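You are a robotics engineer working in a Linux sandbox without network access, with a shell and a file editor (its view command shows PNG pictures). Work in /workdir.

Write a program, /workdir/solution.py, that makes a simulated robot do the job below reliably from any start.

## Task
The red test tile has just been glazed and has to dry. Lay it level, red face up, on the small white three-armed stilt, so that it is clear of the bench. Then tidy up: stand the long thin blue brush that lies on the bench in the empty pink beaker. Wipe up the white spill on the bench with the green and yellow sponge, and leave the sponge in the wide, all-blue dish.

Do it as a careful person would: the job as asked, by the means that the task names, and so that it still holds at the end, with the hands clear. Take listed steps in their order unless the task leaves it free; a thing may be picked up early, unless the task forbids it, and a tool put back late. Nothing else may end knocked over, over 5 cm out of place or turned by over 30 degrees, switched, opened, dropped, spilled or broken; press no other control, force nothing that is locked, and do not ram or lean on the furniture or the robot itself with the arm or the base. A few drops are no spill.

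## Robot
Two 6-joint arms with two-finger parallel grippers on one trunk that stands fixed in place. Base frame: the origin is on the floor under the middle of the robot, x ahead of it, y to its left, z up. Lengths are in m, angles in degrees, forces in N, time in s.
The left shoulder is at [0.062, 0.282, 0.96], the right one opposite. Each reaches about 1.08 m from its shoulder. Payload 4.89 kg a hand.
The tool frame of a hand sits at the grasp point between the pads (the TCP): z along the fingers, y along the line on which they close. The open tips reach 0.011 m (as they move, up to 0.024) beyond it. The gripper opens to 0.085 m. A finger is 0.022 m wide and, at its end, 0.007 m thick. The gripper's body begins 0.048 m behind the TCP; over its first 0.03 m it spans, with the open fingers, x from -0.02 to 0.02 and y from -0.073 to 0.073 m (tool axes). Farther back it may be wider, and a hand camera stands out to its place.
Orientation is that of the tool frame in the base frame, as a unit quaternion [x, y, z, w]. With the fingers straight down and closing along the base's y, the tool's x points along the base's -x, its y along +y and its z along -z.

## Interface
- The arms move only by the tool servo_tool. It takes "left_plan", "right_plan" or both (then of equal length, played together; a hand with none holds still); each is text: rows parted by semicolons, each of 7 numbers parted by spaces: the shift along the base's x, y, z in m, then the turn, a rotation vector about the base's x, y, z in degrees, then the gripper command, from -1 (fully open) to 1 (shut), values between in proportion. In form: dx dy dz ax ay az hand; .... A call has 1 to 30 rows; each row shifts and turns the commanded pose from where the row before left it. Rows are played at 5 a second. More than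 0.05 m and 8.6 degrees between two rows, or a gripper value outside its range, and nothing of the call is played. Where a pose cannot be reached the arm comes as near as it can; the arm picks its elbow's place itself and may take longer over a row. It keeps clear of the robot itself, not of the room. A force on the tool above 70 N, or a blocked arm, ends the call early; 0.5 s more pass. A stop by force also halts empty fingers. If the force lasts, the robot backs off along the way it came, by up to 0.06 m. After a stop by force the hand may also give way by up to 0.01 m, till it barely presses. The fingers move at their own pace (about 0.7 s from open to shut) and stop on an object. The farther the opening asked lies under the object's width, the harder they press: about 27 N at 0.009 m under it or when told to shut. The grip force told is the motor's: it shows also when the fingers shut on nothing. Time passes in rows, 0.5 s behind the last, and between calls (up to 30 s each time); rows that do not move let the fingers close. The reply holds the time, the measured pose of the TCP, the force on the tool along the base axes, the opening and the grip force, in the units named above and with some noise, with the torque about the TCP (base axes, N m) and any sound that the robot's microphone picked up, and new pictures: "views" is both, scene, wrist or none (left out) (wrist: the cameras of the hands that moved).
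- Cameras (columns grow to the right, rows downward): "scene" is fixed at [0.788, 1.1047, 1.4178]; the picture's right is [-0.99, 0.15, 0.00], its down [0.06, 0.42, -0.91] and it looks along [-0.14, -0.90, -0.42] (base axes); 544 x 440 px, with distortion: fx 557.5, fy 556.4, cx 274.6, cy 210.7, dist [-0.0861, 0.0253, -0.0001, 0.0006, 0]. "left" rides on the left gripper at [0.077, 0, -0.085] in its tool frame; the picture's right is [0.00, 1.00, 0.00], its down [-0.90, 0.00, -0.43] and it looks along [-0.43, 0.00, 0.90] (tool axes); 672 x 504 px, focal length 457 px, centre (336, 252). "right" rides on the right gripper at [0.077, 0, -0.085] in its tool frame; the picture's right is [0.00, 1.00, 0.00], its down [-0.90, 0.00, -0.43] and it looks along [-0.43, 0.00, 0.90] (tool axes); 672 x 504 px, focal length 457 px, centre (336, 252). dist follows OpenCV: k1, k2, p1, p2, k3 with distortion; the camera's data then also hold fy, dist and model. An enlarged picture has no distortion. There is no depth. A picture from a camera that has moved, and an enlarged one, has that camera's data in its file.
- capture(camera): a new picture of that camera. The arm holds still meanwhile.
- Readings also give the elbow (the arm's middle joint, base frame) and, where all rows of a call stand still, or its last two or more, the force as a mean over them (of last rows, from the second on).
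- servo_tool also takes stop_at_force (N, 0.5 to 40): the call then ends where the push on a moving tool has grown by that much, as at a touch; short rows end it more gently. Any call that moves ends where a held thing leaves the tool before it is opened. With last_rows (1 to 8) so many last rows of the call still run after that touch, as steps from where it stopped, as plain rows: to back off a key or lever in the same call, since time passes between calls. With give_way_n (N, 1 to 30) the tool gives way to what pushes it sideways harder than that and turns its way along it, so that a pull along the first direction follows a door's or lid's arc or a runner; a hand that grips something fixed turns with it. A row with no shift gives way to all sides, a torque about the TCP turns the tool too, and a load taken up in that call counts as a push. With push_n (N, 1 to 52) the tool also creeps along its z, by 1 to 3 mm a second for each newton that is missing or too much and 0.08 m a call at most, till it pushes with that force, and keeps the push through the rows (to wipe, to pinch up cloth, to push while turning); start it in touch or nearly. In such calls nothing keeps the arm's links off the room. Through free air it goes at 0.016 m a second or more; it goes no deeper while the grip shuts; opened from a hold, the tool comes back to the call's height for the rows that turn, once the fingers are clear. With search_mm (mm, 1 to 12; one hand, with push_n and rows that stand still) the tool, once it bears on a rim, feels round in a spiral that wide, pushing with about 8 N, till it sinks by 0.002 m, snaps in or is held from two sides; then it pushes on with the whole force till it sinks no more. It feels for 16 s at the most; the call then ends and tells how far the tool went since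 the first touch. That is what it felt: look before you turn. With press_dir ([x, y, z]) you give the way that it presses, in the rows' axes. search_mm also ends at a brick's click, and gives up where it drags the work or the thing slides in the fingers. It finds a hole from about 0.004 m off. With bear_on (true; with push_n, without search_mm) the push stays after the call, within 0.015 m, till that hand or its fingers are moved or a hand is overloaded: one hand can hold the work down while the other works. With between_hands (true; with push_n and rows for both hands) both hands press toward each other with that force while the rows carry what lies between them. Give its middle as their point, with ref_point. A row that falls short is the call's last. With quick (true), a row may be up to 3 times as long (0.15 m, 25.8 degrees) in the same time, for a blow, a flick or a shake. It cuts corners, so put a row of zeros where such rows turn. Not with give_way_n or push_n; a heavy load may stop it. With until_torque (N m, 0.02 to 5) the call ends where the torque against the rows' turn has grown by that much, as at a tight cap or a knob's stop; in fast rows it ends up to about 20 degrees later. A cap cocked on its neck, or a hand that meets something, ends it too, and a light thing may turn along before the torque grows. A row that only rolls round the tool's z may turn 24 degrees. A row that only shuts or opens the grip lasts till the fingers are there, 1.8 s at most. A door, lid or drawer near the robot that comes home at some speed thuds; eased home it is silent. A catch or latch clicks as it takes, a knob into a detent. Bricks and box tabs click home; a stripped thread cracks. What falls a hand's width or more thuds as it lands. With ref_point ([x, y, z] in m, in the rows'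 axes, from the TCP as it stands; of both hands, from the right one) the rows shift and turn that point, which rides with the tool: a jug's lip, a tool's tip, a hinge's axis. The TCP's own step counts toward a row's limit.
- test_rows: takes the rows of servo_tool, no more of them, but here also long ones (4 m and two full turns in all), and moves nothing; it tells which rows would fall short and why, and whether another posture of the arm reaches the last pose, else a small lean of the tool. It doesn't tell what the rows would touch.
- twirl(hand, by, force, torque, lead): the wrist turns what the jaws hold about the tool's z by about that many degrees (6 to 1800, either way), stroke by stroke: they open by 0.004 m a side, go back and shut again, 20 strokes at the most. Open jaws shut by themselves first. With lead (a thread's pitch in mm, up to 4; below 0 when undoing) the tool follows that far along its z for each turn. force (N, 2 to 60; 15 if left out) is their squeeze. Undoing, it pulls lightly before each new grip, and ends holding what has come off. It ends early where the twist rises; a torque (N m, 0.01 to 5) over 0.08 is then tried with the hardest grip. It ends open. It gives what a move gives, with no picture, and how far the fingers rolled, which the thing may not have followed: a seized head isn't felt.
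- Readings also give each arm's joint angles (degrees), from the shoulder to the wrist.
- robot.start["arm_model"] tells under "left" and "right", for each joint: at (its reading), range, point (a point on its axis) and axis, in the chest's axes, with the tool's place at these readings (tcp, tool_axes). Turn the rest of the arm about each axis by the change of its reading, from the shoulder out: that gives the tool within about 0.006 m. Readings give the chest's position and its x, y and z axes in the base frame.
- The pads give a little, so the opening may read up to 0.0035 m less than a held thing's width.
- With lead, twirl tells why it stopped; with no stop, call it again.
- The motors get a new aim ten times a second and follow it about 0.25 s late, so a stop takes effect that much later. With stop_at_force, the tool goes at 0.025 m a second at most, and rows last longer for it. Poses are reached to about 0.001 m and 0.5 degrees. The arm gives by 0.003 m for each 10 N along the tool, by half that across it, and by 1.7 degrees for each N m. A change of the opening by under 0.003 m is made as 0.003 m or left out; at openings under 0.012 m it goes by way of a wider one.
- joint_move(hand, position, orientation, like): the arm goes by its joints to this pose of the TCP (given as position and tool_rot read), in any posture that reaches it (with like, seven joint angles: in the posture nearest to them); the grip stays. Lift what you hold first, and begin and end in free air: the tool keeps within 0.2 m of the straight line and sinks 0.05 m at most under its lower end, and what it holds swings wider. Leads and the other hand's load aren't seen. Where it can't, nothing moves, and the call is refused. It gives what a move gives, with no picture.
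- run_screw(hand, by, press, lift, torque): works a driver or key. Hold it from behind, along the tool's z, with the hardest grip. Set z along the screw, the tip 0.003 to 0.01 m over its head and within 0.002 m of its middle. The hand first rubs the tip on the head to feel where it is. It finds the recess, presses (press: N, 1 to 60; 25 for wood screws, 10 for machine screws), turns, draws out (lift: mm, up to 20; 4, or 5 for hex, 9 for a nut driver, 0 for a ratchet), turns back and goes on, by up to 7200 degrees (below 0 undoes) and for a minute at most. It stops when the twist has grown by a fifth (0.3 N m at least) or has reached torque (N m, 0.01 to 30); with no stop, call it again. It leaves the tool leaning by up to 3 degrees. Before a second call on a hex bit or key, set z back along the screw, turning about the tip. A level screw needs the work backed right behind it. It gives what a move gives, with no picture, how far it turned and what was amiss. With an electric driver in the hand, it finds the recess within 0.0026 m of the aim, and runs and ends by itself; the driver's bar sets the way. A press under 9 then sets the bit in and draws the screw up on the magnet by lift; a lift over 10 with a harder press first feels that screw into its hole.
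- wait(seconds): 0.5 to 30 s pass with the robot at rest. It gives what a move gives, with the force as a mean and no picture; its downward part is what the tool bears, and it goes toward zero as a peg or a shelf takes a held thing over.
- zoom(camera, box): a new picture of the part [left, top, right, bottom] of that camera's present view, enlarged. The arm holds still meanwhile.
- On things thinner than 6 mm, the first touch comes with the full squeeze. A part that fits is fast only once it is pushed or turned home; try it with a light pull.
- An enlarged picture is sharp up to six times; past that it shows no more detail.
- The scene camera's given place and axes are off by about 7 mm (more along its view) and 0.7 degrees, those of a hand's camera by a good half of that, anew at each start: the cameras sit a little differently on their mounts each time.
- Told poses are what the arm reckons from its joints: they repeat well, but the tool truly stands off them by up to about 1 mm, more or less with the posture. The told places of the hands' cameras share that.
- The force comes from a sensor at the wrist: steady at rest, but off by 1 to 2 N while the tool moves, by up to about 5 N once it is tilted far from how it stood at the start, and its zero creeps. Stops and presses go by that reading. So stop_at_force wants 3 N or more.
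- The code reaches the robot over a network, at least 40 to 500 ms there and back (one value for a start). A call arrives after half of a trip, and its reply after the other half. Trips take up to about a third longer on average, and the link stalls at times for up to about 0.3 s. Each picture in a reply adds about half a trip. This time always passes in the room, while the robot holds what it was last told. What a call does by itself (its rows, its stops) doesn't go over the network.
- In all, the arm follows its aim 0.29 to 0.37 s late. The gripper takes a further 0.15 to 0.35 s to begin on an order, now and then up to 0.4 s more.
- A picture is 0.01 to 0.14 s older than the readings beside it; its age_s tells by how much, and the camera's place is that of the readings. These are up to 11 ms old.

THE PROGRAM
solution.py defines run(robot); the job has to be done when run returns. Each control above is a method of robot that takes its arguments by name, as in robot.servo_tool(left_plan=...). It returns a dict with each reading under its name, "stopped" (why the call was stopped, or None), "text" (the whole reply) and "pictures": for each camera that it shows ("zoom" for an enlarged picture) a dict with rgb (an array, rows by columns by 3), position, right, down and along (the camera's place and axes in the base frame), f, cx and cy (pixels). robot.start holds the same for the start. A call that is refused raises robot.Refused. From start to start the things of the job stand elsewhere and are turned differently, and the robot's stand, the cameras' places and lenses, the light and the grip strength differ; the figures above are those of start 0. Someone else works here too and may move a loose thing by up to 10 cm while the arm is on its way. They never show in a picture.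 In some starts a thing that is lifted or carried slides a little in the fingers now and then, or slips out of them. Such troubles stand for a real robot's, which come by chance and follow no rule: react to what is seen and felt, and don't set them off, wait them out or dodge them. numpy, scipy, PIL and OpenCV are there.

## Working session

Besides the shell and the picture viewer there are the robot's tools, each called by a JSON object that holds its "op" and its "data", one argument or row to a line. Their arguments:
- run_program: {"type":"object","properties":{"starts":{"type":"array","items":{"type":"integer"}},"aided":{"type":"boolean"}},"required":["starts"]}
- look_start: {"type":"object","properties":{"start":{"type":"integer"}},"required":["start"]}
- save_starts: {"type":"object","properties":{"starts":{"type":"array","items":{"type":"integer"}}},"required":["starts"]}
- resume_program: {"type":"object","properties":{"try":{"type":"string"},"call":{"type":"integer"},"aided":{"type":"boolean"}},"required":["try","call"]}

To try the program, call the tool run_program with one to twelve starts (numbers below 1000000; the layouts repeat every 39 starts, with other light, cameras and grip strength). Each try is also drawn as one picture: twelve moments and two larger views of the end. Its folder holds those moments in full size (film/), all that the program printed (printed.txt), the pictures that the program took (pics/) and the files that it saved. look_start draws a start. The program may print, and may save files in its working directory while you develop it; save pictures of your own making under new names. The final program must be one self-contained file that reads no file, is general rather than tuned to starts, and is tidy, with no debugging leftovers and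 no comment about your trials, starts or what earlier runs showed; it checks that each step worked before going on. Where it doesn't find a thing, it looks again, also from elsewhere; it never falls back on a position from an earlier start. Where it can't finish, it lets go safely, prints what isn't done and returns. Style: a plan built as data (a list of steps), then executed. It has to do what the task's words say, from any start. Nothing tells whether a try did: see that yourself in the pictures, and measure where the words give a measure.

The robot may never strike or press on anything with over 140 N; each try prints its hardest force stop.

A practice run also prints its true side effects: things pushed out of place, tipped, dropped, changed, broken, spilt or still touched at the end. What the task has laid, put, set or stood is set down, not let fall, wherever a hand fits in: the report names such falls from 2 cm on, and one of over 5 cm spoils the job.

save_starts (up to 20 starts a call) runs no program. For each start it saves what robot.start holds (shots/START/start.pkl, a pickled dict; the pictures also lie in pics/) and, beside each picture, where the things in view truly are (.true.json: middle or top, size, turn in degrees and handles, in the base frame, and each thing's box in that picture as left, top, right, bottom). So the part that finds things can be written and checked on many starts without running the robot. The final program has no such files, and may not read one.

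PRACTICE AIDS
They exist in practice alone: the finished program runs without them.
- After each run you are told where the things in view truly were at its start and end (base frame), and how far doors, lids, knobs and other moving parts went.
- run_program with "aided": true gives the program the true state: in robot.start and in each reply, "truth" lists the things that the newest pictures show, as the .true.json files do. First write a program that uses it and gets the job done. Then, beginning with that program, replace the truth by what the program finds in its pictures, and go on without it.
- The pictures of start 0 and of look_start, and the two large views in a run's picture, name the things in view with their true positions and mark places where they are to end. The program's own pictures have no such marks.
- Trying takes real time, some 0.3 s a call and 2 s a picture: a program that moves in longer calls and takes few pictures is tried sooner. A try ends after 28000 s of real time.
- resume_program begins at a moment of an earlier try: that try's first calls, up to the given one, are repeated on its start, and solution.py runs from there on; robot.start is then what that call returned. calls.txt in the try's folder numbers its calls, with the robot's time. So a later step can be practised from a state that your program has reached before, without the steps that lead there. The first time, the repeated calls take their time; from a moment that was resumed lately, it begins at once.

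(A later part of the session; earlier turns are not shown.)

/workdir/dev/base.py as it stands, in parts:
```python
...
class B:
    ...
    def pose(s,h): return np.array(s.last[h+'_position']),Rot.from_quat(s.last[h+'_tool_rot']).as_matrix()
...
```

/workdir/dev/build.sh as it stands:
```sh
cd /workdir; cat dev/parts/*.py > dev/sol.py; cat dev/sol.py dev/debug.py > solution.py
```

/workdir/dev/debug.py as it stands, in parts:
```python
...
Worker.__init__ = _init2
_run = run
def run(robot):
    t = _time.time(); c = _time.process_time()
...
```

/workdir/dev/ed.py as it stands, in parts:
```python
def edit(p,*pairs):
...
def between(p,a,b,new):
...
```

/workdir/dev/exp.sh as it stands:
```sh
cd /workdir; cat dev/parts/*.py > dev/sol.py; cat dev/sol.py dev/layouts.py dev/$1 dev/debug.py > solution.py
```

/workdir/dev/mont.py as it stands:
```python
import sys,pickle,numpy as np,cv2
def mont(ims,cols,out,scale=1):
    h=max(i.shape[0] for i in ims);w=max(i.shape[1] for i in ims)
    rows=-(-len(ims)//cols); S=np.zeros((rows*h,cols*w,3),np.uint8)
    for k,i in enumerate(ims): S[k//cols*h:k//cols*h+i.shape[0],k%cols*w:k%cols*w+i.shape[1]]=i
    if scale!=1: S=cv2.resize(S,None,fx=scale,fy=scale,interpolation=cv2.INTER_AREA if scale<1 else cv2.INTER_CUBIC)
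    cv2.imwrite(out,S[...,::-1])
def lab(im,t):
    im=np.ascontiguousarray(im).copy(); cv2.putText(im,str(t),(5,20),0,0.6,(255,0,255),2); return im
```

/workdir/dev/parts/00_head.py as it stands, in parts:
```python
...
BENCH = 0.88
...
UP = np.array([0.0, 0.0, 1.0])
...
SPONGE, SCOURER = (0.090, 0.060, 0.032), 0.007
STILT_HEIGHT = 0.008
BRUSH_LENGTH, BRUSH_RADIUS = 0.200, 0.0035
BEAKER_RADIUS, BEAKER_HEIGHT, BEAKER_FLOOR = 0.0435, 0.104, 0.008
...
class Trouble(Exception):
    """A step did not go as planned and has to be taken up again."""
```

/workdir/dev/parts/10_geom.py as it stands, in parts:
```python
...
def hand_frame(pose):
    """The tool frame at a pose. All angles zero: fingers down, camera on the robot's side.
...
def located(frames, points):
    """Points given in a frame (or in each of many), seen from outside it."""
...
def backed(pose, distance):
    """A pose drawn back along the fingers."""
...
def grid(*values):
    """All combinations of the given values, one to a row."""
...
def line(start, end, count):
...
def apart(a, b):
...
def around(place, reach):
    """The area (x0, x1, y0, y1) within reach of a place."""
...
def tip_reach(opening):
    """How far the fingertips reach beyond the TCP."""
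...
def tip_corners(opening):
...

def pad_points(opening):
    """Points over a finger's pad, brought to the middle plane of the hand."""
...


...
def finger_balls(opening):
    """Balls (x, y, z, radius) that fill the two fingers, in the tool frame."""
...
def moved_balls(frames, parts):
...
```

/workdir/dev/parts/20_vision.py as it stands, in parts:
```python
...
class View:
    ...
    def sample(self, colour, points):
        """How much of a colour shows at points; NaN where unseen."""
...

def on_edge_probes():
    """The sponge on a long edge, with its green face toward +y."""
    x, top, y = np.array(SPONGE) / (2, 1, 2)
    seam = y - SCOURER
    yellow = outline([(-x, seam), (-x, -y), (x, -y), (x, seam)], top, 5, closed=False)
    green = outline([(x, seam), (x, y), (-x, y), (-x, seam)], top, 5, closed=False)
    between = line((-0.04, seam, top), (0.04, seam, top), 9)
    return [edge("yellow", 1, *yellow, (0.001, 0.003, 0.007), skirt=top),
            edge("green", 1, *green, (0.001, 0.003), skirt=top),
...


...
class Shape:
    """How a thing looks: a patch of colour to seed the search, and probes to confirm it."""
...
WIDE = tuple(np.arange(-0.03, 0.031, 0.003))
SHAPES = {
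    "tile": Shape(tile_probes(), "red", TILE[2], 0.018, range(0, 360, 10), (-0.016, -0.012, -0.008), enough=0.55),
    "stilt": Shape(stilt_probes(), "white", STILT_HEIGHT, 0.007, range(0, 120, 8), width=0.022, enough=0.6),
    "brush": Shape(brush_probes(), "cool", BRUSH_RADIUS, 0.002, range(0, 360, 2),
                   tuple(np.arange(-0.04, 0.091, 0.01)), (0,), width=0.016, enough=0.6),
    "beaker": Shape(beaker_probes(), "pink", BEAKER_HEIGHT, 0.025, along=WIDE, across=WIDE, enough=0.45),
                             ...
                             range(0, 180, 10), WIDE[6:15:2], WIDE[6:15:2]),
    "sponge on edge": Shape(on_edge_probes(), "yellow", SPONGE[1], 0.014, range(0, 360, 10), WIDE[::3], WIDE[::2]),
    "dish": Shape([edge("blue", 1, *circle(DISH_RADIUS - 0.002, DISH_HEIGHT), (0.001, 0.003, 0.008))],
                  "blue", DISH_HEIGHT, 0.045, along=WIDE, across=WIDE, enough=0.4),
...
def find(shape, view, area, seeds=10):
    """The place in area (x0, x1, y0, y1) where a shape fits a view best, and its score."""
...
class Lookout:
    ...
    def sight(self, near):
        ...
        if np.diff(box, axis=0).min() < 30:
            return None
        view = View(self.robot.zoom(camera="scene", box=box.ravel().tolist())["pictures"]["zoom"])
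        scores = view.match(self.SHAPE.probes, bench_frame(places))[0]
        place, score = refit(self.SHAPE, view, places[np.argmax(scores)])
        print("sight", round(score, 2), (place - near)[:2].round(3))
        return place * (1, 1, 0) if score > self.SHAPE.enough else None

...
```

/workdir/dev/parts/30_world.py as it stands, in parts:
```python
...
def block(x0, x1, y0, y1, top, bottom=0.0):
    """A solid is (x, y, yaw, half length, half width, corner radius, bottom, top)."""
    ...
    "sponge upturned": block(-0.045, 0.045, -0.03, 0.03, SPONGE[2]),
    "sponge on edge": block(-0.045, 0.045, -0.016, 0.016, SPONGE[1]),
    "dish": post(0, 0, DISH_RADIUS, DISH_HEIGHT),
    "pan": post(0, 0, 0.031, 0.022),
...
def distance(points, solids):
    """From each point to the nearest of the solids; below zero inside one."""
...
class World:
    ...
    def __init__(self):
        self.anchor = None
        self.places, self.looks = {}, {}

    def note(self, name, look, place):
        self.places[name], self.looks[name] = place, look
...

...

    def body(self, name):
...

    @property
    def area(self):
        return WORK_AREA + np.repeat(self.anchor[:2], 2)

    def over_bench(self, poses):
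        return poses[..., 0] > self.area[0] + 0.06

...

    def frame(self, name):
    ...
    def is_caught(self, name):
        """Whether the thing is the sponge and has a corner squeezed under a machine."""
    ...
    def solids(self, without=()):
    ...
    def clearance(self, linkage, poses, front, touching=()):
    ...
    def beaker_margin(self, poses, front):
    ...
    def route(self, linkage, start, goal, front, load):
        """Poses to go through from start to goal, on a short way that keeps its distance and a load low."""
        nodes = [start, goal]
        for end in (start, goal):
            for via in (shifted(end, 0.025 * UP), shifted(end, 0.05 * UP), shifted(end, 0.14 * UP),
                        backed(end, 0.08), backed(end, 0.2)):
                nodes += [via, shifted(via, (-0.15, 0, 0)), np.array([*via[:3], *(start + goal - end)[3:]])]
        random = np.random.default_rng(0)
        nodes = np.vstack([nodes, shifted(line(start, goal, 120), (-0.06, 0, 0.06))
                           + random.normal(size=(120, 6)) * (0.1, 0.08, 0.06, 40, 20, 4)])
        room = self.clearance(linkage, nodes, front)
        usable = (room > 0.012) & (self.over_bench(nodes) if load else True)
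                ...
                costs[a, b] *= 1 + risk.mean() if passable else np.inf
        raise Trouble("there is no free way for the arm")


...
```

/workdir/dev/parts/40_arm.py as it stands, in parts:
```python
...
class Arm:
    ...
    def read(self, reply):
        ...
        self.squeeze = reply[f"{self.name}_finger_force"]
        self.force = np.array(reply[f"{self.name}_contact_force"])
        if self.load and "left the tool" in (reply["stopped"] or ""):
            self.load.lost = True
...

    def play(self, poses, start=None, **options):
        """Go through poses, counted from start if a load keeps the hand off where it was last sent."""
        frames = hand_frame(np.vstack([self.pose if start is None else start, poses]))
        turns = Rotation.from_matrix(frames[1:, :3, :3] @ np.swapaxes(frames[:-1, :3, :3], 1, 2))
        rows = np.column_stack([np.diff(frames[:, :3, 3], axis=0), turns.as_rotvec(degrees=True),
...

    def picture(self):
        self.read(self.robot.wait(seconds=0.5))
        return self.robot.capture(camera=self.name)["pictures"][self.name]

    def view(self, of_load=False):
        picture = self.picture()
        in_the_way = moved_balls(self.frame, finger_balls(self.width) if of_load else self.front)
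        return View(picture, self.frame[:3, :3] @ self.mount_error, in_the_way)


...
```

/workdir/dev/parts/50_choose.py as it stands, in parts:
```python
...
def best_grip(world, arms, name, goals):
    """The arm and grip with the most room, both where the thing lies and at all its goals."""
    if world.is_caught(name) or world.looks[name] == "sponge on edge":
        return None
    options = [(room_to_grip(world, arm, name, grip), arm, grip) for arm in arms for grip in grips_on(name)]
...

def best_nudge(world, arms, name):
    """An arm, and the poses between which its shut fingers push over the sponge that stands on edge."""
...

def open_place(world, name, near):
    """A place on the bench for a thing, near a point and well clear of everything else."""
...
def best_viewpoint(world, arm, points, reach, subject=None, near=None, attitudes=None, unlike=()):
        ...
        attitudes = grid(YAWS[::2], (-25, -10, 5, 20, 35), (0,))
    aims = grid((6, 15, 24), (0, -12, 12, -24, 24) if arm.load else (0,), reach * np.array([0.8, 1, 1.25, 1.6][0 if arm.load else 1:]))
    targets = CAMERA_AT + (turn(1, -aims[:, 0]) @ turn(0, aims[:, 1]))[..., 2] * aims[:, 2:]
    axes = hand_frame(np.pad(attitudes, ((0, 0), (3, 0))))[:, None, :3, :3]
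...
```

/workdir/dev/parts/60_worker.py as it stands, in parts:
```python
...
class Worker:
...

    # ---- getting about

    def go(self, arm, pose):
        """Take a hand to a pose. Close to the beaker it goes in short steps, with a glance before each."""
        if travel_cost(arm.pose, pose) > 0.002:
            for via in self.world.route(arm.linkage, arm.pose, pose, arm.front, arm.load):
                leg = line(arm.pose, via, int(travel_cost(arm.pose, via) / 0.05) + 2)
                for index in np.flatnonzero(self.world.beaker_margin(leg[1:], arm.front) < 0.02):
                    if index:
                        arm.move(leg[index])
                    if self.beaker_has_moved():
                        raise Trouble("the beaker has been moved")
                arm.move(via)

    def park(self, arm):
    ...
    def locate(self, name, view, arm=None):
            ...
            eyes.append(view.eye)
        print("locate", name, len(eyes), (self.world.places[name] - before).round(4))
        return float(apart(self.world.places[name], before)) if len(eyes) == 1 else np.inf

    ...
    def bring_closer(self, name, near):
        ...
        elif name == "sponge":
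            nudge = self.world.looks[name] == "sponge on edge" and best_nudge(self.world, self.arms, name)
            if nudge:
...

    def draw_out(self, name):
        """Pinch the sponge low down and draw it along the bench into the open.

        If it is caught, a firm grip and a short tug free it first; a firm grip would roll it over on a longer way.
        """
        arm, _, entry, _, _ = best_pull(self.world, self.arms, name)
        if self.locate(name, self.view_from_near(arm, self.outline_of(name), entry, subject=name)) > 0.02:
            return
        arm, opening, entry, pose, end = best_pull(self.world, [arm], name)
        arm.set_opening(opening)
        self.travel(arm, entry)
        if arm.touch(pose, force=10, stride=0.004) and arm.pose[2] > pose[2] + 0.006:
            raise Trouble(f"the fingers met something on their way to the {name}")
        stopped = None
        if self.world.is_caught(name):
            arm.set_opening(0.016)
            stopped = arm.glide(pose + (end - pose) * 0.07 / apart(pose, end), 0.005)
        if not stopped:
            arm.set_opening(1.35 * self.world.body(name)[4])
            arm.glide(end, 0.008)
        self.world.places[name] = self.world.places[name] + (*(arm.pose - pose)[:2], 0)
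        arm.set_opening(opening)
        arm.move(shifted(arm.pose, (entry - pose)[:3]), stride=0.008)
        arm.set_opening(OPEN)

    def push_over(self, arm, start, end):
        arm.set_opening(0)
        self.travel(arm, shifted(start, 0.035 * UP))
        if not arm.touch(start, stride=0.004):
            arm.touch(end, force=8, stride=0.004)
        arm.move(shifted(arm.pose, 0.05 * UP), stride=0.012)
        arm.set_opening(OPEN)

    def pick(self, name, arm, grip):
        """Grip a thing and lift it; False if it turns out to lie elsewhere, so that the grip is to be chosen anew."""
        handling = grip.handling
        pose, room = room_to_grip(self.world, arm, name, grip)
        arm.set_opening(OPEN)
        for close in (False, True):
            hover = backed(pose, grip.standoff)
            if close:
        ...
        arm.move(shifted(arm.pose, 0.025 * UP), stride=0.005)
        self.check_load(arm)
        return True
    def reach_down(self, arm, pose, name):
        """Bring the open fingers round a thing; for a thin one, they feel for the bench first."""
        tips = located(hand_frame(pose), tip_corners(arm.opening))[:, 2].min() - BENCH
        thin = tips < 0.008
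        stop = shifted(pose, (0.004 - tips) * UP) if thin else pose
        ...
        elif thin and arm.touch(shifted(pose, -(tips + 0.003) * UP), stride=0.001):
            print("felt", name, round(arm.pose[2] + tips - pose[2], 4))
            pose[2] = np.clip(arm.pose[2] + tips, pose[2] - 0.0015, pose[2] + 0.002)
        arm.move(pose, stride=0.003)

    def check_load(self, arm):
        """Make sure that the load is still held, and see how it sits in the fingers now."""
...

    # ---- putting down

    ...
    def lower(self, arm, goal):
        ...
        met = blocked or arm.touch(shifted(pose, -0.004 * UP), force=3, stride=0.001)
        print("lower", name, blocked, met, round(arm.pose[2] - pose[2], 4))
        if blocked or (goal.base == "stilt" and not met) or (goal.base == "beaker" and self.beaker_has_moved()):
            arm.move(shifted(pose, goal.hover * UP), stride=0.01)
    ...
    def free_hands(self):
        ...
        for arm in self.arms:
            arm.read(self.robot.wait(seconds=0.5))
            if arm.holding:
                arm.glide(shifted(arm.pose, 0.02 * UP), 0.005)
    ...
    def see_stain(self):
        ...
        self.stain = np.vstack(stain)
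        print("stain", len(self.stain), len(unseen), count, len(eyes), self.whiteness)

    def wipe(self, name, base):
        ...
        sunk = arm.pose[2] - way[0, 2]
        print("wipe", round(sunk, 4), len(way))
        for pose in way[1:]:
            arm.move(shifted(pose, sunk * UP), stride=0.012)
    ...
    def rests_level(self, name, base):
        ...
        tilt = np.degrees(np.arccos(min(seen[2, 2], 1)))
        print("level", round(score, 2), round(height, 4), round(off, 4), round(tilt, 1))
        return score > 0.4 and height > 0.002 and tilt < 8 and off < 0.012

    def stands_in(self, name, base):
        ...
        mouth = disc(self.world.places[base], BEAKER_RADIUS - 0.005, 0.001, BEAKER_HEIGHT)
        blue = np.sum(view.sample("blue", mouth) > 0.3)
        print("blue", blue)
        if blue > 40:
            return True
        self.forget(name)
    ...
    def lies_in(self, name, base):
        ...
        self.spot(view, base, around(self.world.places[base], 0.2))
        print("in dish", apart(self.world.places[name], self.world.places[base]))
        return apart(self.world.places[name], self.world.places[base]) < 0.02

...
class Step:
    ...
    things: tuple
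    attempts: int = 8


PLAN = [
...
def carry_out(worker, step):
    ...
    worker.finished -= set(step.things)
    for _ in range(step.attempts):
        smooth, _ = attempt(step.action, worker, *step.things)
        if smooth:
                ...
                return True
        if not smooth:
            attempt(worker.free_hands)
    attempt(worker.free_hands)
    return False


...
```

```bash
cd /workdir; for d in runs/026_start*; do echo -n "${d#*start}: "; grep -v -e '^  ' -e layout -e sight -e calls -e STOPPED -e locate -e Traceback $d/log.txt | sed -e 's/^\[[0-9]*\] //' -e 's/\.0\b//g' -e 's/, /,/g' | cut -c1-80 | tr '\n' '|' ; echo; done; cd dev; python - <<'E'
from rec import *
ims=[]
for s in (27,66,144,28,67,106,145):
    R=rec(f'026_start{s}'); P=[(j,r['picture']['rgb']) for j,(n,k,r,i) in enumerate(R) if 'picture' in r][:4]
    ims+=[lab(p,f'{s} {j}') for j,p in P]
mont(ims,4,'/workdir/view/rec.png',.42)
E
```

```text
105: V False 0.006|11/39 8/10 15/10 13/7 19/2 26/2 7/1  10|now sponge [-0.02,0.293,141.5]|1/34 3/1 5/1 5/1 4/1 5/1 5/1 5/1 5/1  7|now sponge on edge [-0.192,0.254,91.5]|FREE|
106: V 0 0.006|12/30 5/11 12/11 10/2 2/0 ST 2|now sponge [0.18,0.145,40.5]|FREE|
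144: V False 0.006|10/40 7/10 13/9 15/7 17/2 25/2 4/1  11|now sponge on edge [-0.079,0.074,89.75]|FREE|
145: V 1 0.006|26/21 9/26 10/24 5/7 15/7 18/2 19/2 24/1 24/0  18|now sponge on edge [0.013,0.216,9]|FREE|
27: V False 0|16/21 7/15 10/12 12/6 20/3 25/2 1/2  3|now sponge on edge [-0.112,0.242,82]|FREE|
28: V 0 0|11/41 9/11 15/10 23/10 1/2  3|now sponge on edge [0.006,0.128,130]|FREE|
66: V False 0|14/23 6/13 9/8 8/2 16/2 24/2 1/2  2|now sponge on edge [-0.108,0.238,84]|FREE|
67: V 1 0|11/43 11/12 11/8 15/7 9/4 14/2 23/3 7/2  10|now sponge on edge [0.05,0.169,35.75]|FREE|
```

View /workdir/view/rec.png

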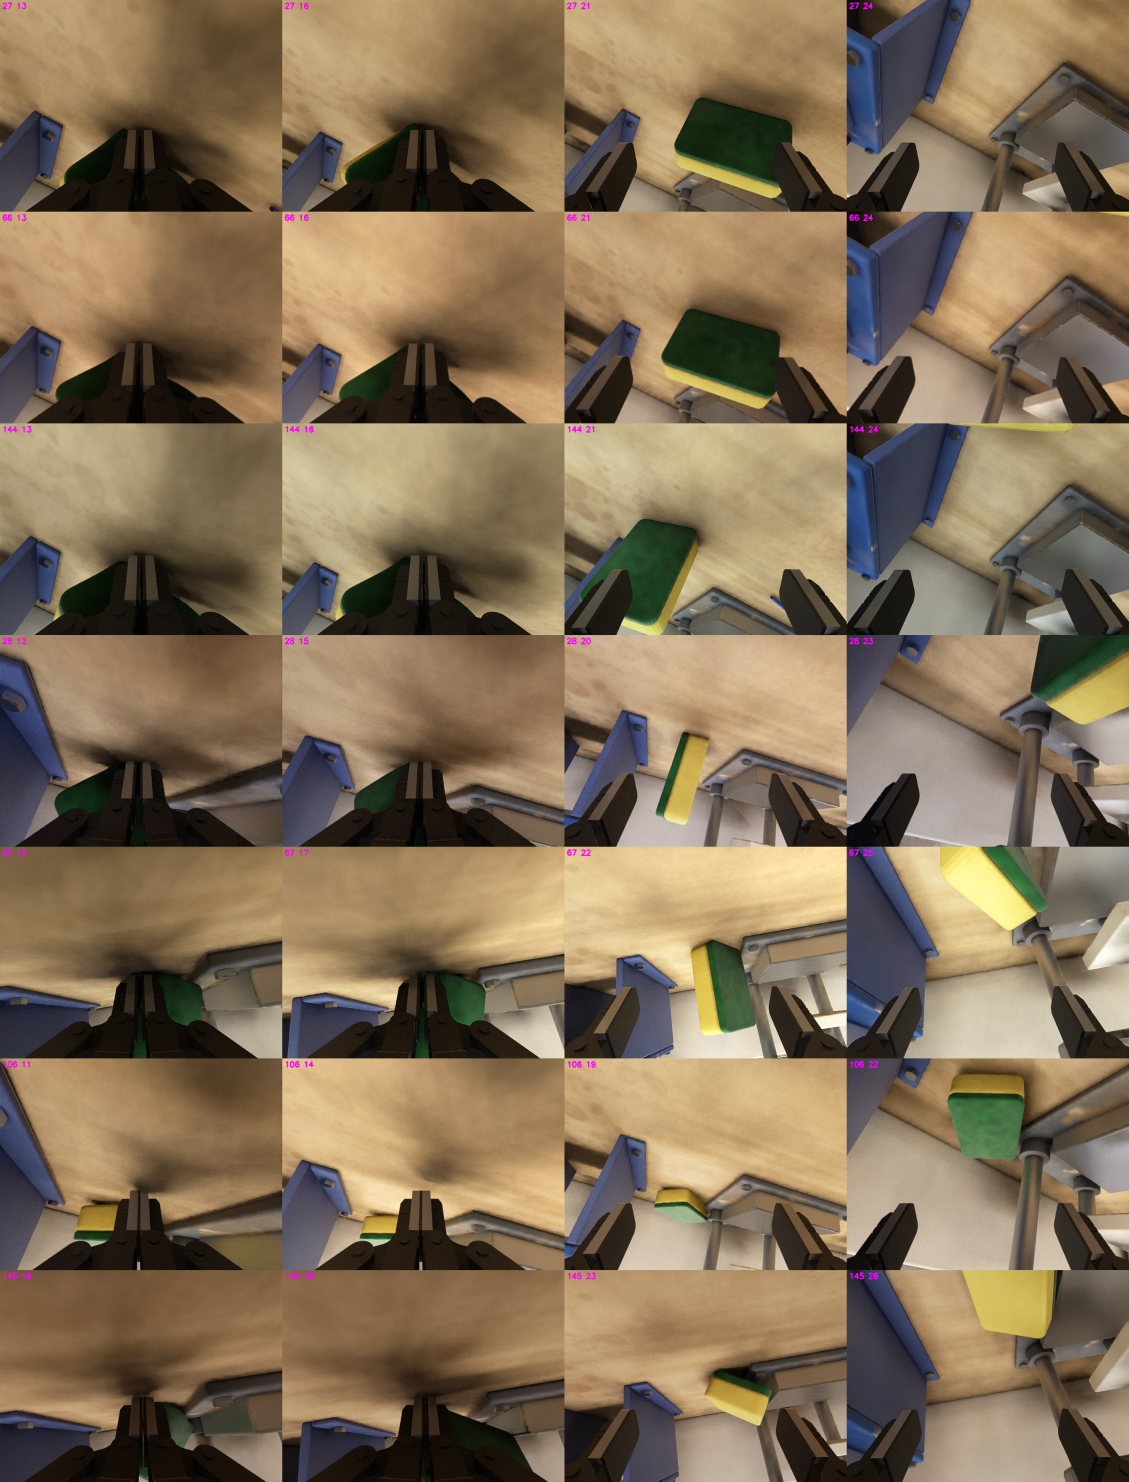

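```bash
cd /workdir/dev; ls ../runs | grep -E '^0(1[6-9]|20)_start' | awk -F start '{if ($2%39==0||$2%39==35) print}' | tail -4 | tr '\n' ' ' > /tmp/l; python t24.py $(cat /tmp/l) | sed 's/| //g' | cut -c1-300; python - <<'E'
from rec import *
ims=[]
for s,a,b in ((105,1,7),(28,3,5),(144,3,5),(67,3,4),(145,3,4)):
    R=rec(f'026_start{s}'); P=[(j,r['picture']['rgb']) for j,(n,k,r,i) in enumerate(R) if 'picture' in r][a:b]
    ims+=[lab(p,f'{s} {j}') for j,p in P]
mont(ims,4,'/workdir/view/rec.png',.42)
E
```

```text
018_start234
923:2N w70/0 
  [134] 1:1N w21/26 -68:7N w22/25 -67:1N w42/8 -303:9N w43/11 -322:7N w43/10 -320:1N w70/0 -329:1N w70/0 -329:1N w85/0 145[[0.627, 0.134, 0.896]]
```

View /workdir/view/rec.png

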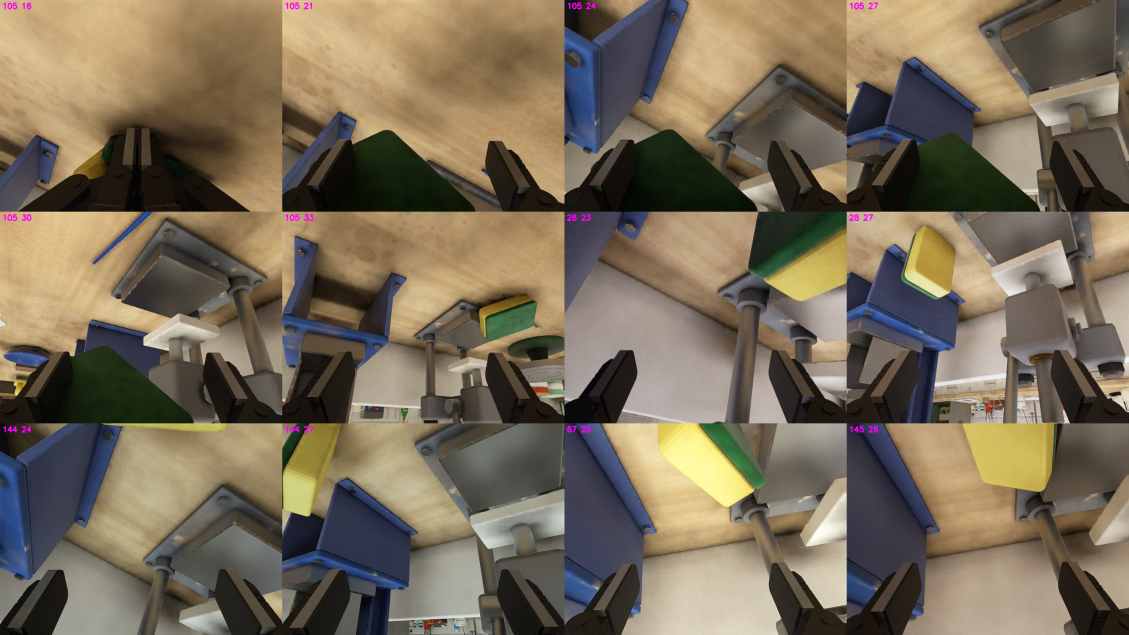

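```bash
cd /workdir/dev; sed -n 18,24p ../runs/026_start105/calls.txt; cat > exp_i.py <<'E'
def run(robot):
    arm=Arm(robot,'left'); print(arm.pose.round(3)); p=arm.pose.copy()
    def look(t):
        v=View(arm.picture()); m=np.maximum(*(COLOURS[c](*np.moveaxis(v.rgb,-1,0)) for c in('green','yellow')))>.5
        print(t,m[380:].mean().round(2))
    look('start')
    arm.play([shifted(p,d) for d in [(0,0,.03),(0,0,-.015),(0,0,.03),(0,0,-.015),(0,0,0)]]); look('shake z')
    arm.play([shifted(p,d) for d in [(.02,0,0),(-.025,0,0),(.02,0,0),(-.025,0,0),(0,0,0)]]); look('shake x')
    arm.play([shifted(p,d) for d in [(0,.02,0),(0,-.025,0),(0,.02,0),(0,-.025,0),(0,0,0)]]); look('shake y')
    q=p.copy(); q[0]-=.08; q[4:]=(-10,0); arm.move(q); look('upright')
    q[4:]=(-10,20); arm.move(q); look('roll')
    arm.set_opening(.04); arm.set_opening(OPEN); look('work')
E
cd /workdir; sh dev/exp.sh exp_i.py; grep -c "shake z" solution.py
```

```text
18 37.6 s servo_tool
19 41.1 s servo_tool
20 43.5 s servo_tool
21 44.7 s wait
22 44.9 s capture
23 46.8 s servo_tool
24 47.9 s wait
1
```

{"op": "resume_program", "data": {
  "try": "026_start105",
  "call": 22,
  "aided": true
}}

```text
start 105: the program ran to its end; ended at 69 s after 21 calls; force stops 0; side effects: clay sponge was laid on the spill, not wiped over it; picture: runs/027_start105/film.png
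truly, at the start (base frame, m): glaze test tile middle [0.659, 0.106, 0.884], turned 66.0 degrees; kiln stilt middle [0.806, 0.301, 0.884], turned -178.0 degrees; underglaze brush middle [0.916, 0.269, 0.884], turned 75.0 degrees; bisque beaker middle [0.727, 0.402, 0.932], turned 58.0 degrees; sponge middle [1.027, 0.073, 0.896]; stoneware dish middle [0.834, -0.326, 0.895], turned -89.0 degrees
truly, at the end (base frame, m): glaze test tile middle [0.659, 0.106, 0.884], turned 66.0 degrees; kiln stilt middle [0.806, 0.301, 0.884], turned -178.0 degrees; bisque beaker middle [0.727, 0.402, 0.932], turned 58.0 degrees; sponge middle [0.806, 0.074, 0.896]; stoneware dish middle [0.834, -0.326, 0.895], turned -89.0 degrees; powdered enamel plaque middle [0.689, 0.28, 0.882], turned -80.0 degrees; clay bench cloths drawer middle [0.756, 0.221, 0.76], slid to 0.0 (shut 0.0, open 0.317); tile press ram middle [1.015, 0.2, 1.009], slid to -0.0 (shut 0.0, open 0.06); clay bench stamps drawer middle [0.756, -0.221, 0.76], slid to 0.0 (shut 0.0, open 0.317); underglaze pan middle [0.719, -0.28, 0.89], turned -90.0 degrees; clay bench tools drawer middle [0.756, 0.221, 0.65], slid to 0.0 (shut 0.0, open 0.317); clay extruder ram middle [1.01, -0.08, 1.156], slid to -0.0 (shut 0.0, open 0.075); tile press lever middle [0.993, 0.158, 1.233], turned to -0.0 degrees (shut 0.0, open 70.0); clay bench tests drawer middle [0.756, -0.221, 0.65], slid to 0.0 (shut 0.0, open 0.317); clay slug middle [0.63, -0.45, 0.902], turned -90.0 degrees
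truly, parts that move: tile press ram slides from 0 (shut) to 60 (open) mm: -0 at the start, -0 to -0 on the way, -0 at the end; clay extruder ram slides from 0 (shut) to 75 (open) mm: -0 at the start, -0 to -0 on the way, -0 at the end; tile press lever turns from 0 (shut) to 70 (open) degrees: -0 at the start, -0 to -0 on the way, -0 at the end; clay bench cloths drawer slides from 0 (shut) to 317 (open) mm: 0 at the start, 0 to 0 on the way, 0 at the end; clay bench stamps drawer slides from 0 (shut) to 317 (open) mm: 0 at the start, 0 to 0 on the way, 0 at the end; clay bench tools drawer slides from 0 (shut) to 317 (open) mm: 0 at the start, 0 to 0 on the way, 0 at the end; banding wheel top turns from 0 (shut) to 360 (open) degrees: -0 at the start, -0 to -0 on the way, -0 at the end; clay extruder lever turns from 0 (shut) to 70 (open) degrees: -0 at the start, -0 to -0 on the way, -0 at the end
```

```bash
cd /workdir/dev; cat ../runs/027_start105/log.txt; python rec.py 027_start105 0 99 7
```

```text
[0] [  0.796   0.062   0.96   25.693  22.13  -17.458]
[2] start 0.39
[5] shake z 0.41
[8] shake x 0.45
[11] shake y 0.45
[14] upright 0.28
[17] roll 0.2
[21] work 0.2
[21] calls 21 pics 7 real 126 cpu 1 clock [69.0]
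```

View /workdir/view/rec.png

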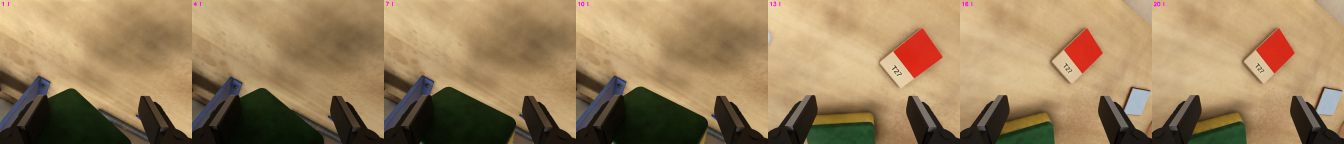

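```bash
cd /workdir; for k in level blue "in dish" felt; do echo "== $k"; grep -h "\] $k " runs/0{18,19,20,24}_*/log.txt | sed 's/^\[[0-9]*\] //; s/^level //; s/^blue //; s/^in dish //; s/^felt //' | cut -c1-26 | sort -k2 -n | awk '{printf "%s; ", substr($0,1,24)}' | cut -c1-900; echo; done; echo == load; grep -h "\] load " runs/0{18,19,20,24}_*/log.txt | sed 's/^\[[0-9]*\] load //' | tr -d '[]' | awk '{k=$1; n[k]++; if($6<0.3) low[k]++; m=($7<0?-$7:$7); z=($8<0?-$8:$8); a=($9<0?-$9:$9); if(m>4||z>4||a>8) {big[k]++; if (big[k]<7) print}} END{for(k in n) print k,n[k],low[k],big[k]}'
```

```text
== level
0.89 0.0016 0.0028 3.2; 0.81 0.0028 0.0021 3.2; 0.92 0.0029 0.0024 2.9; 0.86 0.0031 0.0038 2.5; 0.92 0.0042 0.0013 2.6; 0.88 0.0044 0.0034 1.2; 0.82 0.0046 0.0012 2.3; 0.82 0.0048 0.0034 5.8; 0.84 0.0048 0.0017 1.5; 0.89 0.0049 0.0012 1.7; 0.85 0.005 0.0029 1.5; 0.84 0.0052 0.0013 1.3; 0.87 0.0052 0.0017 2.3; 0.85 0.0055 0.0021 0.7; 0.88 0.0058 0.0021 0.6; 0.85 0.006 0.0022 1.1; 0.93 0.0061 0.0014 1.2; 0.83 0.0065 0.0021 2.9; 0.89 0.007 0.001 0.2; 0.88 0.0071 0.0026 1.1; 0.93 0.0074 0.0017 1.4; 0.91 0.0075 0.001 2.6; 0.93 0.0075 0.0016 0.4; 0.87 0.0076 0.0013 1.2; 0.87 0.0078 0.0006 1.3; 0.9 0.0079 0.0021 0.6; 0.89 0.008 0.001 1.7; 0.92 0.008 0.0003 1.2; 0.85 0.0085 0.0016 2.5; 0.92 0.0088 0.0009 1.5; 0.79 0.0094 0.0006 1.3; 0.85 0.0095 0.0017 1.9; 0.75 0.0098 0.0016 2.3; 0.86 0.0098 0.0023 1.2; 0.78 0.0112 0.0005 1.0; 0.83 0.0114 0.0033 2.6; 

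== blue
158; 161; 161; 162; 163; 164; 164; 168; 172; 172; 174; 174; 177; 181; 184; 188; 193; 197; 200; 206; 212; 213; 219; 221; 229; 231; 233; 237; 237; 240; 256; 265; 279; 282; 

== in dish
0.0004124327773604456; 0.0012500000000000178; 0.0012830319277089238; 0.0014577379737110503; 0.0018441385336546486; 0.002137013772662595; 0.002429405847413504; 0.002485131142681671; 0.0024999999999999467; 0.002665858181783457; 0.0027950849718745186; 0.0028504385627477697; 0.0028982109072989344; 0.0032015621187164705; 0.0032596012026010635; 0.0034003676271838375; 0.0036511724763311046; 0.003779151748658467; 0.00381106943481041; 0.004242640687119289; 0.004562071897723418; 0.004626813112723445; 0.005024937810560212; 0.005303300858899347; 0.005366908842096701; 0.005852349955359699; 

== felt
brush -0.0005; brush -0.0004; brush -0.0004; tile -0.0004; brush -0.0003; tile -0.0003; brush -0.0002; brush -0.0002; tile -0.0002; tile -0.0002; tile -0.0002; brush -0.0001; tile -0.0001; brush -0.0; brush -0.0; brush -0.0; brush -0.0; brush -0.0; brush 0.0; brush 0.0; tile 0.0; tile 0.0; tile 0.0; tile 0.0; brush 0.0001; brush 0.0001; brush 0.0001; tile 0.0001; tile 0.0001; tile 0.0001; tile 0.0001; brush 0.0002; brush 0.0002; tile 0.0002; tile 0.0002; tile 0.0002; tile 0.0002; tile 0.0002; tile 0.0002; tile 0.0002; brush 0.0003; brush 0.0003; brush 0.0003; brush 0.0003; brush 0.0003; tile 0.0003; tile 0.0003; tile 0.0003; tile 0.0003; brush 0.0004; brush 0.0004; tile 0.0004; tile 0.0004; tile 0.0004; tile 0.0004; tile 0.0005; brush 0.0006; tile 0.0006; tile 0.0006; tile 0.0007; tile 0.0008; brush 0.0009; tile 0.0009; brush 0.001; tile 0.0012; brush 0.0013; tile 0.0013; tile 0.0013; ti

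== load
brush 0.0073 41.8 0.35 0.36 0.46 -2.  6.  9.
brush 0.0073 41.8 0.31 0.36 0.4  3.  11.9  4.7
sponge 0.0416 6.2 0.15 0.37 0.31 -2.   5.   8.1
sponge 0.0416 6.2 0.16 0.37 0.3 -0.3 -0.4  8.8
tile 0.07 23.9 0.57 0.84 0.73 -3.7  5.1  3.6
brush 0.0073 23.6 0.4 0.45 0.46 -5.6  7.6  0.2
sponge 0.0417 6.8 0.13 0.38 0.33 0.4 6.1 5.4
sponge 0.0412 6.2 0.13 0.38 0.39 2.6 6.6 0.9
tile 0.0501 26.9 0.5 0.78 0.64 -5.8  5.8  1.5
sponge 0.0416 6.3 0.14 0.38 0.31 -2.7  2.5 12.8
tile 0.05 23.4 0.44 0.77 0.62 -2.5  4.5  1.1
sponge 0.0416 5.7 0.13 0.38 0.33  2.   3.6 14.1
brush 0.0072 31.8 0.3 0.4 0.33 -4.5  4.9 -1.5
tile 0.0499 31.0 0.48 0.76 0.6 -4.   4.6  1.7
brush 0.0072 32.1 0.23 0.29 0.24  1.1 -0.6 -8.4
brush 0.0072 32.0 0.27 0.29 0.28 -2.8  6.3  2.1
tile 0.0499 21.6 0.53 0.76 0.66 -7.7  7.6  1.9
tile 0.0499 21.3 0.52 0.76 0.67 -7.   6.8  1.5
sponge 82 4 68
brush 69 35 32
tile 78  13grep: runs/019_*/log.txt: No such file or directory
grep: runs/019_*/log.txt: No such file or directory
grep: runs/019_*/log.txt: No such file or directory
grep: runs/019_*/log.txt: No such file or directory
grep: runs/019_*/log.txt: No such file or directory
```

```bash
cd /workdir/dev; python - <<'E'
from ed import *
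edit('10_geom.py',('''def pad_points(opening):''','''def tip_height(pose, opening):
    """How high above the bench the lowest corner of the fingertips is."""
    return located(hand_frame(pose), tip_corners(opening))[..., 2].min(-1) - BENCH


def pad_points(opening):'''))
edit('20_vision.py',('''def on_edge_probes():
    """The sponge on a long edge, with its green face toward +y."""
    x, top, y = np.array(SPONGE) / (2, 1, 2)
''','''def standing_probes(length, top):
    """The sponge on one of its narrow sides, with its green face toward +y."""
    x, y = length / 2, SPONGE[2] / 2
'''),('''    between = line((-0.04, seam, top), (0.04, seam, top), 9)
''','''    between = line((0.005 - x, seam, top), (x - 0.005, seam, top), 9)
'''),('''    "sponge on edge": Shape(on_edge_probes(), "yellow", SPONGE[1], 0.014, range(0, 360, 10), WIDE[::3], WIDE[::2]),
''','''    **{look: Shape(standing_probes(length, top), "yellow", top, 0.014, range(0, 360, 10), WIDE[::3], WIDE[::2])
       for look, (length, top) in STANDING.items()},
'''),('''        print("sight", round(score, 2), (place - near)[:2].round(3))
''',''))
edit('00_head.py',('''STILT_HEIGHT = 0.008
''','''STANDING = {"sponge on edge": (SPONGE[0], SPONGE[1]), "sponge on end": (SPONGE[1], SPONGE[0])}
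STILT_HEIGHT = 0.008
'''))
edit('30_world.py',('''    "sponge on edge": block(-0.045, 0.045, -0.016, 0.016, SPONGE[1]),
''','''    **{look: block(-length / 2, length / 2, -0.016, 0.016, top) for look, (length, top) in STANDING.items()},
'''),('''        random = np.random.default_rng(0)
        nodes = np.vstack([nodes, shifted(line(start, goal, 120), (-0.06, 0, 0.06))
                           + random.normal(size=(120, 6)) * (0.1, 0.08, 0.06, 40, 20, 4)])
''','''        nodes = np.vstack([nodes, shifted(line(start, goal, 120), (-0.06, 0, 0.06))
                           + self.random.normal(size=(120, 6)) * (0.1, 0.08, 0.06, 40, 20, 4)])
'''),('''        self.places, self.looks = {}, {}
''','''        self.places, self.looks = {}, {}
        self.random = np.random.default_rng(0)
'''),('''        """Poses to go through from start to goal, on a short way that keeps its distance and a load low."""
''','''        """Poses to go through from start to goal, on a short way that keeps its distance and a load low.

        The way is sought among scattered poses, other ones each time; None if they hold none.
        """
'''),('''        raise Trouble("there is no free way for the arm")
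''','''        return None
'''))
edit('40_arm.py',('''    def play(self, poses, start=None, **options):
        """Go through poses, counted from start if a load keeps the hand off where it was last sent."""
        frames = hand_frame(np.vstack([self.pose if start is None else start, poses]))
''','''    def play(self, poses, **options):
        frames = hand_frame(np.vstack([self.pose, poses]))
'''),('''        self.force = np.array(reply[f"{self.name}_contact_force"])
''','''        self.drag = np.hypot(*reply[f"{self.name}_contact_force"][:2])
        self.clock = reply["clock"]
'''),('''    def picture(self):
        self.read(self.robot.wait(seconds=0.5))
''','''    def settle(self):
        self.read(self.robot.wait(seconds=0.5))

    def check_load(self):
        self.settle()
        if not self.holding:
            raise Trouble(f"the {self.load.name} has slipped out")

    def picture(self):
        self.settle()
'''),('''    def view(self, of_load=False):
        picture = self.picture()
        in_the_way = moved_balls(self.frame, finger_balls(self.width) if of_load else self.front)
        return View(picture, self.frame[:3, :3] @ self.mount_error, in_the_way)
''','''    def view(self):
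        return View(self.picture(), self.frame[:3, :3] @ self.mount_error, moved_balls(self.frame, self.front))
'''))
edit('50_choose.py',('''world.looks[name] == "sponge on edge":
        return None''','''world.looks[name] in STANDING:
        return None'''),
('''    aims = grid((6, 15, 24), (0, -12, 12, -24, 24) if arm.load else (0,), reach * np.array([0.8, 1, 1.25, 1.6][0 if arm.load else 1:]))
''','''    asides, shares = ((0, -12, 12, -24, 24), (0.8, 1, 1.25, 1.6)) if arm.load else ((0,), (1, 1.25, 1.6))
    aims = grid((6, 15, 24), asides, reach * np.array(shares))
'''))
between('50_choose.py','def best_nudge','def open_place','''def leaning_back(world, arm, name, pose, heading):
    """A pose with the shut tips just above their place, and the fingers pointing along heading as far as may be."""
    tips = backed(pose, -tip_reach(0))[:3] + 0.015 * UP
    poses = backed(grid(*tips[:, None], pose[3:4], np.arange(-30, 31, 10), (0, -10, 10)), tip_reach(0))
    ways = np.vstack([line(pose, poses, 6), [backed(poses, 0.06)]])
    room = world.clearance(arm.linkage, ways, finger_balls(OPEN), (name, "bench", "spill")).min(0)
    poses = np.vstack([poses[room > LEAST_ROOM], pose])
    return poses[np.argmax(hand_frame(poses)[:, :3, 2] @ heading)]


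def best_nudge(world, arms, name):
    """An arm, and the poses between which its shut fingers push the standing sponge over, green side up."""
    options, height = [], 0.75 * world.body(name)[-1]
    landed = located(world.frame(name), line((0, -0.04, 0.016), (0, -0.07, 0.016), 2))
    if distance(landed, world.solids((name, "bench", "spill"))).min() < 0.045:
        return None
    for yaw, pitch in grid(YAWS[::3], (0, -20, 20)):
        way = hand_frame([(0, y, height, yaw, pitch, 0) for y in np.linspace(0.042, -0.035, 5)])
        for arm in arms:
            poses = arm.linkage.poses(world.frame(name) @ way @ frame(origin=(0, 0, -tip_reach(0))))
            room = min(world.clearance(arm.linkage, poses, finger_balls(0), (name,)).min(), AMPLE_ROOM)
            if room > LEAST_ROOM:
                options.append((room - 0.004 * travel_cost(poses[0], arm.pose), arm, poses[0], poses[-1]))
    return max(options, key=lambda option: option[0])[1:] if options else None


''')
edit('60_worker.py',('''        if travel_cost(arm.pose, pose) > 0.002:
            for via in self.world.route(arm.linkage, arm.pose, pose, arm.front, arm.load):
                leg = line(arm.pose, via, int(travel_cost(arm.pose, via) / 0.05) + 2)
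                for index in np.flatnonzero(self.world.beaker_margin(leg[1:], arm.front) < 0.02):
                    if index:
                        arm.move(leg[index])
                    if self.beaker_has_moved():
                        raise Trouble("the beaker has been moved")
                arm.move(via)
''','''        if travel_cost(arm.pose, pose) < 0.002:
            return
        for _ in range(4):
            route = self.world.route(arm.linkage, arm.pose, pose, arm.front, arm.load)
            if route is not None:
                break
        else:
            raise Trouble("there is no free way for the arm")
        for via in route:
            leg = line(arm.pose, via, int(travel_cost(arm.pose, via) / 0.05) + 2)
            for index in np.flatnonzero(self.world.beaker_margin(leg[1:], arm.front) < 0.02):
                if index:
                    arm.move(leg[index])
                if self.beaker_has_moved():
                    raise Trouble("the beaker has been moved")
            arm.move(via)
'''),('''self.world.looks[name] == "sponge on edge" and best_nudge''','''self.world.looks[name] in STANDING and best_nudge'''),
('''        print("locate", name, len(eyes), (self.world.places[name] - before).round(4))
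''',''),('''            print("felt", name, round(arm.pose[2] + tips - pose[2], 4))
''',''),('''        print("lower", name, blocked, met, round(arm.pose[2] - pose[2], 4))
''',''),('''        print("stain", len(self.stain), len(unseen), count, len(eyes), self.whiteness)
''',''),('''        print("wipe", round(sunk, 4), len(way))
''',''),('''        print("level", round(score, 2), round(height, 4), round(off, 4), round(tilt, 1))
''',''),('height > 0.002 and','height > 0.001 and'),('''        blue = np.sum(view.sample("blue", mouth) > 0.3)
        print("blue", blue)
        if blue > 40:
''','''        if np.sum(view.sample("blue", mouth) > 0.3) > 40:
'''),('''        print("in dish", apart(self.world.places[name], self.world.places[base]))
''',''),('''        tips = located(hand_frame(pose), tip_corners(arm.opening))[:, 2].min() - BENCH
''','''        tips = tip_height(pose, arm.opening)
'''),('''            arm.read(self.robot.wait(seconds=0.5))
''','''            arm.settle()
'''),('''    attempts: int = 8
''','''    attempts: int = 8
    seconds: float = 900
'''),('''    for _ in range(step.attempts):
        smooth, _''','''    deadline = worker.clock + step.seconds
    for _ in range(step.attempts):
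        smooth, _'''),('''        if not smooth:
            attempt(worker.free_hands)
''','''        if not smooth:
            attempt(worker.free_hands)
        if worker.clock > deadline:
            break
'''),('''    # ---- getting about
''','''    @property
    def clock(self):
        return max(arm.clock for arm in self.arms)

    # ---- getting about
'''))
between('60_worker.py','    def check_load','    # ---- putting down','')
between('60_worker.py','    def draw_out','    def push_over','''    def draw_out(self, name):
        """Pinch the sponge low down and draw it along the bench into the open."""
        arm, _, entry, _, _ = best_pull(self.world, self.arms, name)
        if self.locate(name, self.view_from_near(arm, self.outline_of(name), entry, subject=name)) > 0.02:
            return
        arm, opening, entry, pose, end = best_pull(self.world, [arm], name)
        heading = (end - pose)[:3] / apart(pose, end)
        arm.set_opening(opening)
        self.travel(arm, entry)
        if arm.touch(pose, force=10, stride=0.004) and arm.pose[2] > pose[2] + 0.006:
            raise Trouble(f"the fingers met something on their way to the {name}")
        if not self.world.is_caught(name) or self.tug(arm, shifted(pose, 0.07 * heading)):
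            arm.set_opening(1.35 * self.world.body(name)[4])
            arm.glide(end, 0.008)
            held, retreat = arm.squeeze > 1, apart(pose, entry) + entry[2] - pose[2]
        else:
            held, retreat = self.haul(arm, name, end, heading), 0.06
        if held:
            self.world.places[name] = self.world.places[name] + (*(arm.pose - pose)[:2], 0)
        arm.set_opening(opening)
        arm.move(backed(arm.pose, retreat), stride=0.008)
        arm.set_opening(OPEN)

    def tug(self, arm, goal):
        """Try to free the caught sponge by a firm grip on its whole width; tells whether it came."""
        arm.set_opening(0.016)
        return arm.squeeze > 20 and not arm.glide(goal, 0.005) and arm.squeeze > 15 and arm.drag < 12

    def haul(self, arm, name, end, heading):
        """Shut the fingers on an edge of the caught sponge and draw it free; tells whether they still have it.

        Held so, it rears up against the fingers, which therefore lean back before they let go.
        """
        arm.set_opening(0)
        sink = (0.002 - tip_height(end, 0)) * UP
        arm.move(shifted(arm.pose, sink), stride=0.002)
        if "left the tool" in (arm.glide(shifted(end, sink), 0.004) or ""):
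            arm.glide(shifted(end, sink), 0.004)
        held = arm.width > 0.0012
        arm.move(leaning_back(self.world, arm, name, shifted(arm.pose, -sink), heading), stride=0.01)
        arm.set_opening(0.02)
        return held

''')
s=open('parts/60_worker.py').read().replace('self.check_load(arm)','arm.check_load()'); open('parts/60_worker.py','w').write(s)
# debug wrapper: log what the removed prints told
d=open('debug.py').read()
if '_trace' not in d:
    d=d.replace("_run = run\n",'''def _trace(name):
    f = getattr(Worker, name)
    def g(self, *a, **k):
        r = f(self, *a, **k)
        W = self.world
        print(name, [x for x in a if isinstance(x, str)][:1], r if isinstance(r, (bool, np.bool_)) else '', *([W.looks['sponge'][7:], (W.places['sponge'] - W.anchor).round(3).tolist()] if name == 'bring_closer' and 'sponge' in W.places else []))
        return r
    setattr(Worker, name, g)
for _n in ('bring_closer', 'tug', 'haul', 'push_over', 'pick'): _trace(_n)
_run = run
''').replace('> 950','> 1300')
    open('debug.py','w').write(d)
E
cd /workdir; sh dev/build.sh; cd dev; python - <<'E'
from tplan import *
from rec import rec
for s,js in ((27,(21,28)),(66,(21,28)),(144,(21,27,28)),(28,(20,27,31,34)),(67,(22,25)),(145,(23,26,30))):
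    R=rec(f'026_start{s}')
    for j,(n,k,r,i) in enumerate(R):
        if 'picture' in r and j>=min(js):
            v=View(r['picture'],0,moved_balls(i['frame'],finger_balls(i['width'])))
            t=[x['centre'] for x in r.get('truth',[]) if x['name']=='sponge']
            if not t: continue
            a=around(np.array(t[0]),.22); o=[(l[7:],*find(sh,v,a)) for l,sh in SHAPES.items() if l.startswith('sponge')]
            print(s,j,t[0],[(l,None if p is None else (p[:2]-t[0][:2]).round(3).tolist(),round(sc,2)) for l,p,sc in o if sc>.4])
for i in (27,28,0,35):
    w=setup(i); arm,o,e,p,end=best_pull(w.world,w.arms,'sponge'); h=(end-p)[:3]/apart(p,end); print(i,(end-p)[:2].round(2),p[3:].round(),leaning_back(w.world,arm,'sponge',end,h).round(3),tip_height(end,0))
E
```

```text
27 21 [0.84, 0.096, 0.913] [('on edge', [0.013, 0.003], 0.69), ('on end', [-0.049, -0.02], 0.59)]
27 24 [0.84, 0.096, 0.913] []
27 27 [0.84, 0.096, 0.913] []
27 30 [0.84, 0.096, 0.913] [('upturned', [-0.001, -0.007], 0.4), ('on edge', [-0.012, 0.066], 0.5), ('on end', [-0.007, 0.107], 0.55)]
66 21 [0.848, 0.086, 0.913] [('on edge', [0.018, 0.013], 0.57), ('on end', [-0.046, -0.016], 0.73)]
66 24 [0.848, 0.086, 0.913] []
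66 27 [0.848, 0.086, 0.913] [('on end', [-0.005, 0.014], 0.4)]
66 30 [0.848, 0.086, 0.913] [('upturned', [-0.003, -0.0], 0.41), ('on edge', [-0.017, 0.063], 0.54), ('on end', [-0.011, 0.112], 0.57)]
144 21 [0.877, 0.028, 0.927] [('', [0.004, -0.002], 0.44), ('on edge', [0.164, 0.056], 0.44)]
144 24 [0.877, 0.028, 0.927] []
144 27 [0.877, 0.028, 0.927] [('on edge', [-0.016, 0.017], 0.5), ('on end', [-0.023, 0.046], 0.57)]
144 30 [0.877, 0.028, 0.927] [('upturned', [0.006, -0.106], 0.41), ('on edge', [-0.016, -0.034], 0.65), ('on end', [-0.016, 0.033], 0.6)]
28 20 [0.723, -0.04, 0.927] [('on edge', [0.021, -0.002], 0.71), ('on end', [-0.031, -0.006], 0.62)]
28 23 [0.723, -0.04, 0.927] [('on end', [0.004, 0.001], 0.44)]
28 27 [0.723, -0.04, 0.927] [('upturned', [0.005, -0.016], 0.45)]
28 32 [0.723, -0.04, 0.927] [('on edge', [-0.002, 0.0], 0.46), ('on end', [0.003, -0.005], 0.6)]
28 36 [0.723, -0.04, 0.927] [('on edge', [-0.016, -0.024], 0.5), ('on end', [-0.052, 0.018], 0.52)]
67 22 [0.716, -0.015, 0.928] [('on edge', [0.141, -0.022], 0.51), ('on end', [0.132, -0.022], 0.5)]
67 25 [0.716, -0.015, 0.928] [('on edge', [0.024, 0.004], 0.6), ('on end', [0.005, -0.0], 0.67)]
145 23 [0.734, 0.001, 0.91] []
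145 26 [0.734, 0.001, 0.91] []
145 30 [0.734, 0.001, 0.91] [('on edge', [-0.031, 0.035], 0.54), ('on end', [-0.057, 0.059], 0.61)]
27 [-0.2  0. ] [ 26.  23. -18.] [  0.813   0.062   0.93   25.655 -20.    -10.   ] 0.006571427328831536
28 [-0.24  0.  ] [ 16.  38. -12.] [  0.604  -0.036   0.93   15.854 -20.      0.   ] 0.0046979115442425945
0 [-0.16  0.01] [-30.   7.   0.] [  0.787   0.147   0.921 -30.263 -20.     10.   ] 0.0020000000000000018
35 [-0.18  0.08] [-10.   0.   0.] [  0.731   0.237   0.918  -9.567 -30.     10.   ] 0.0020000000000000018
```

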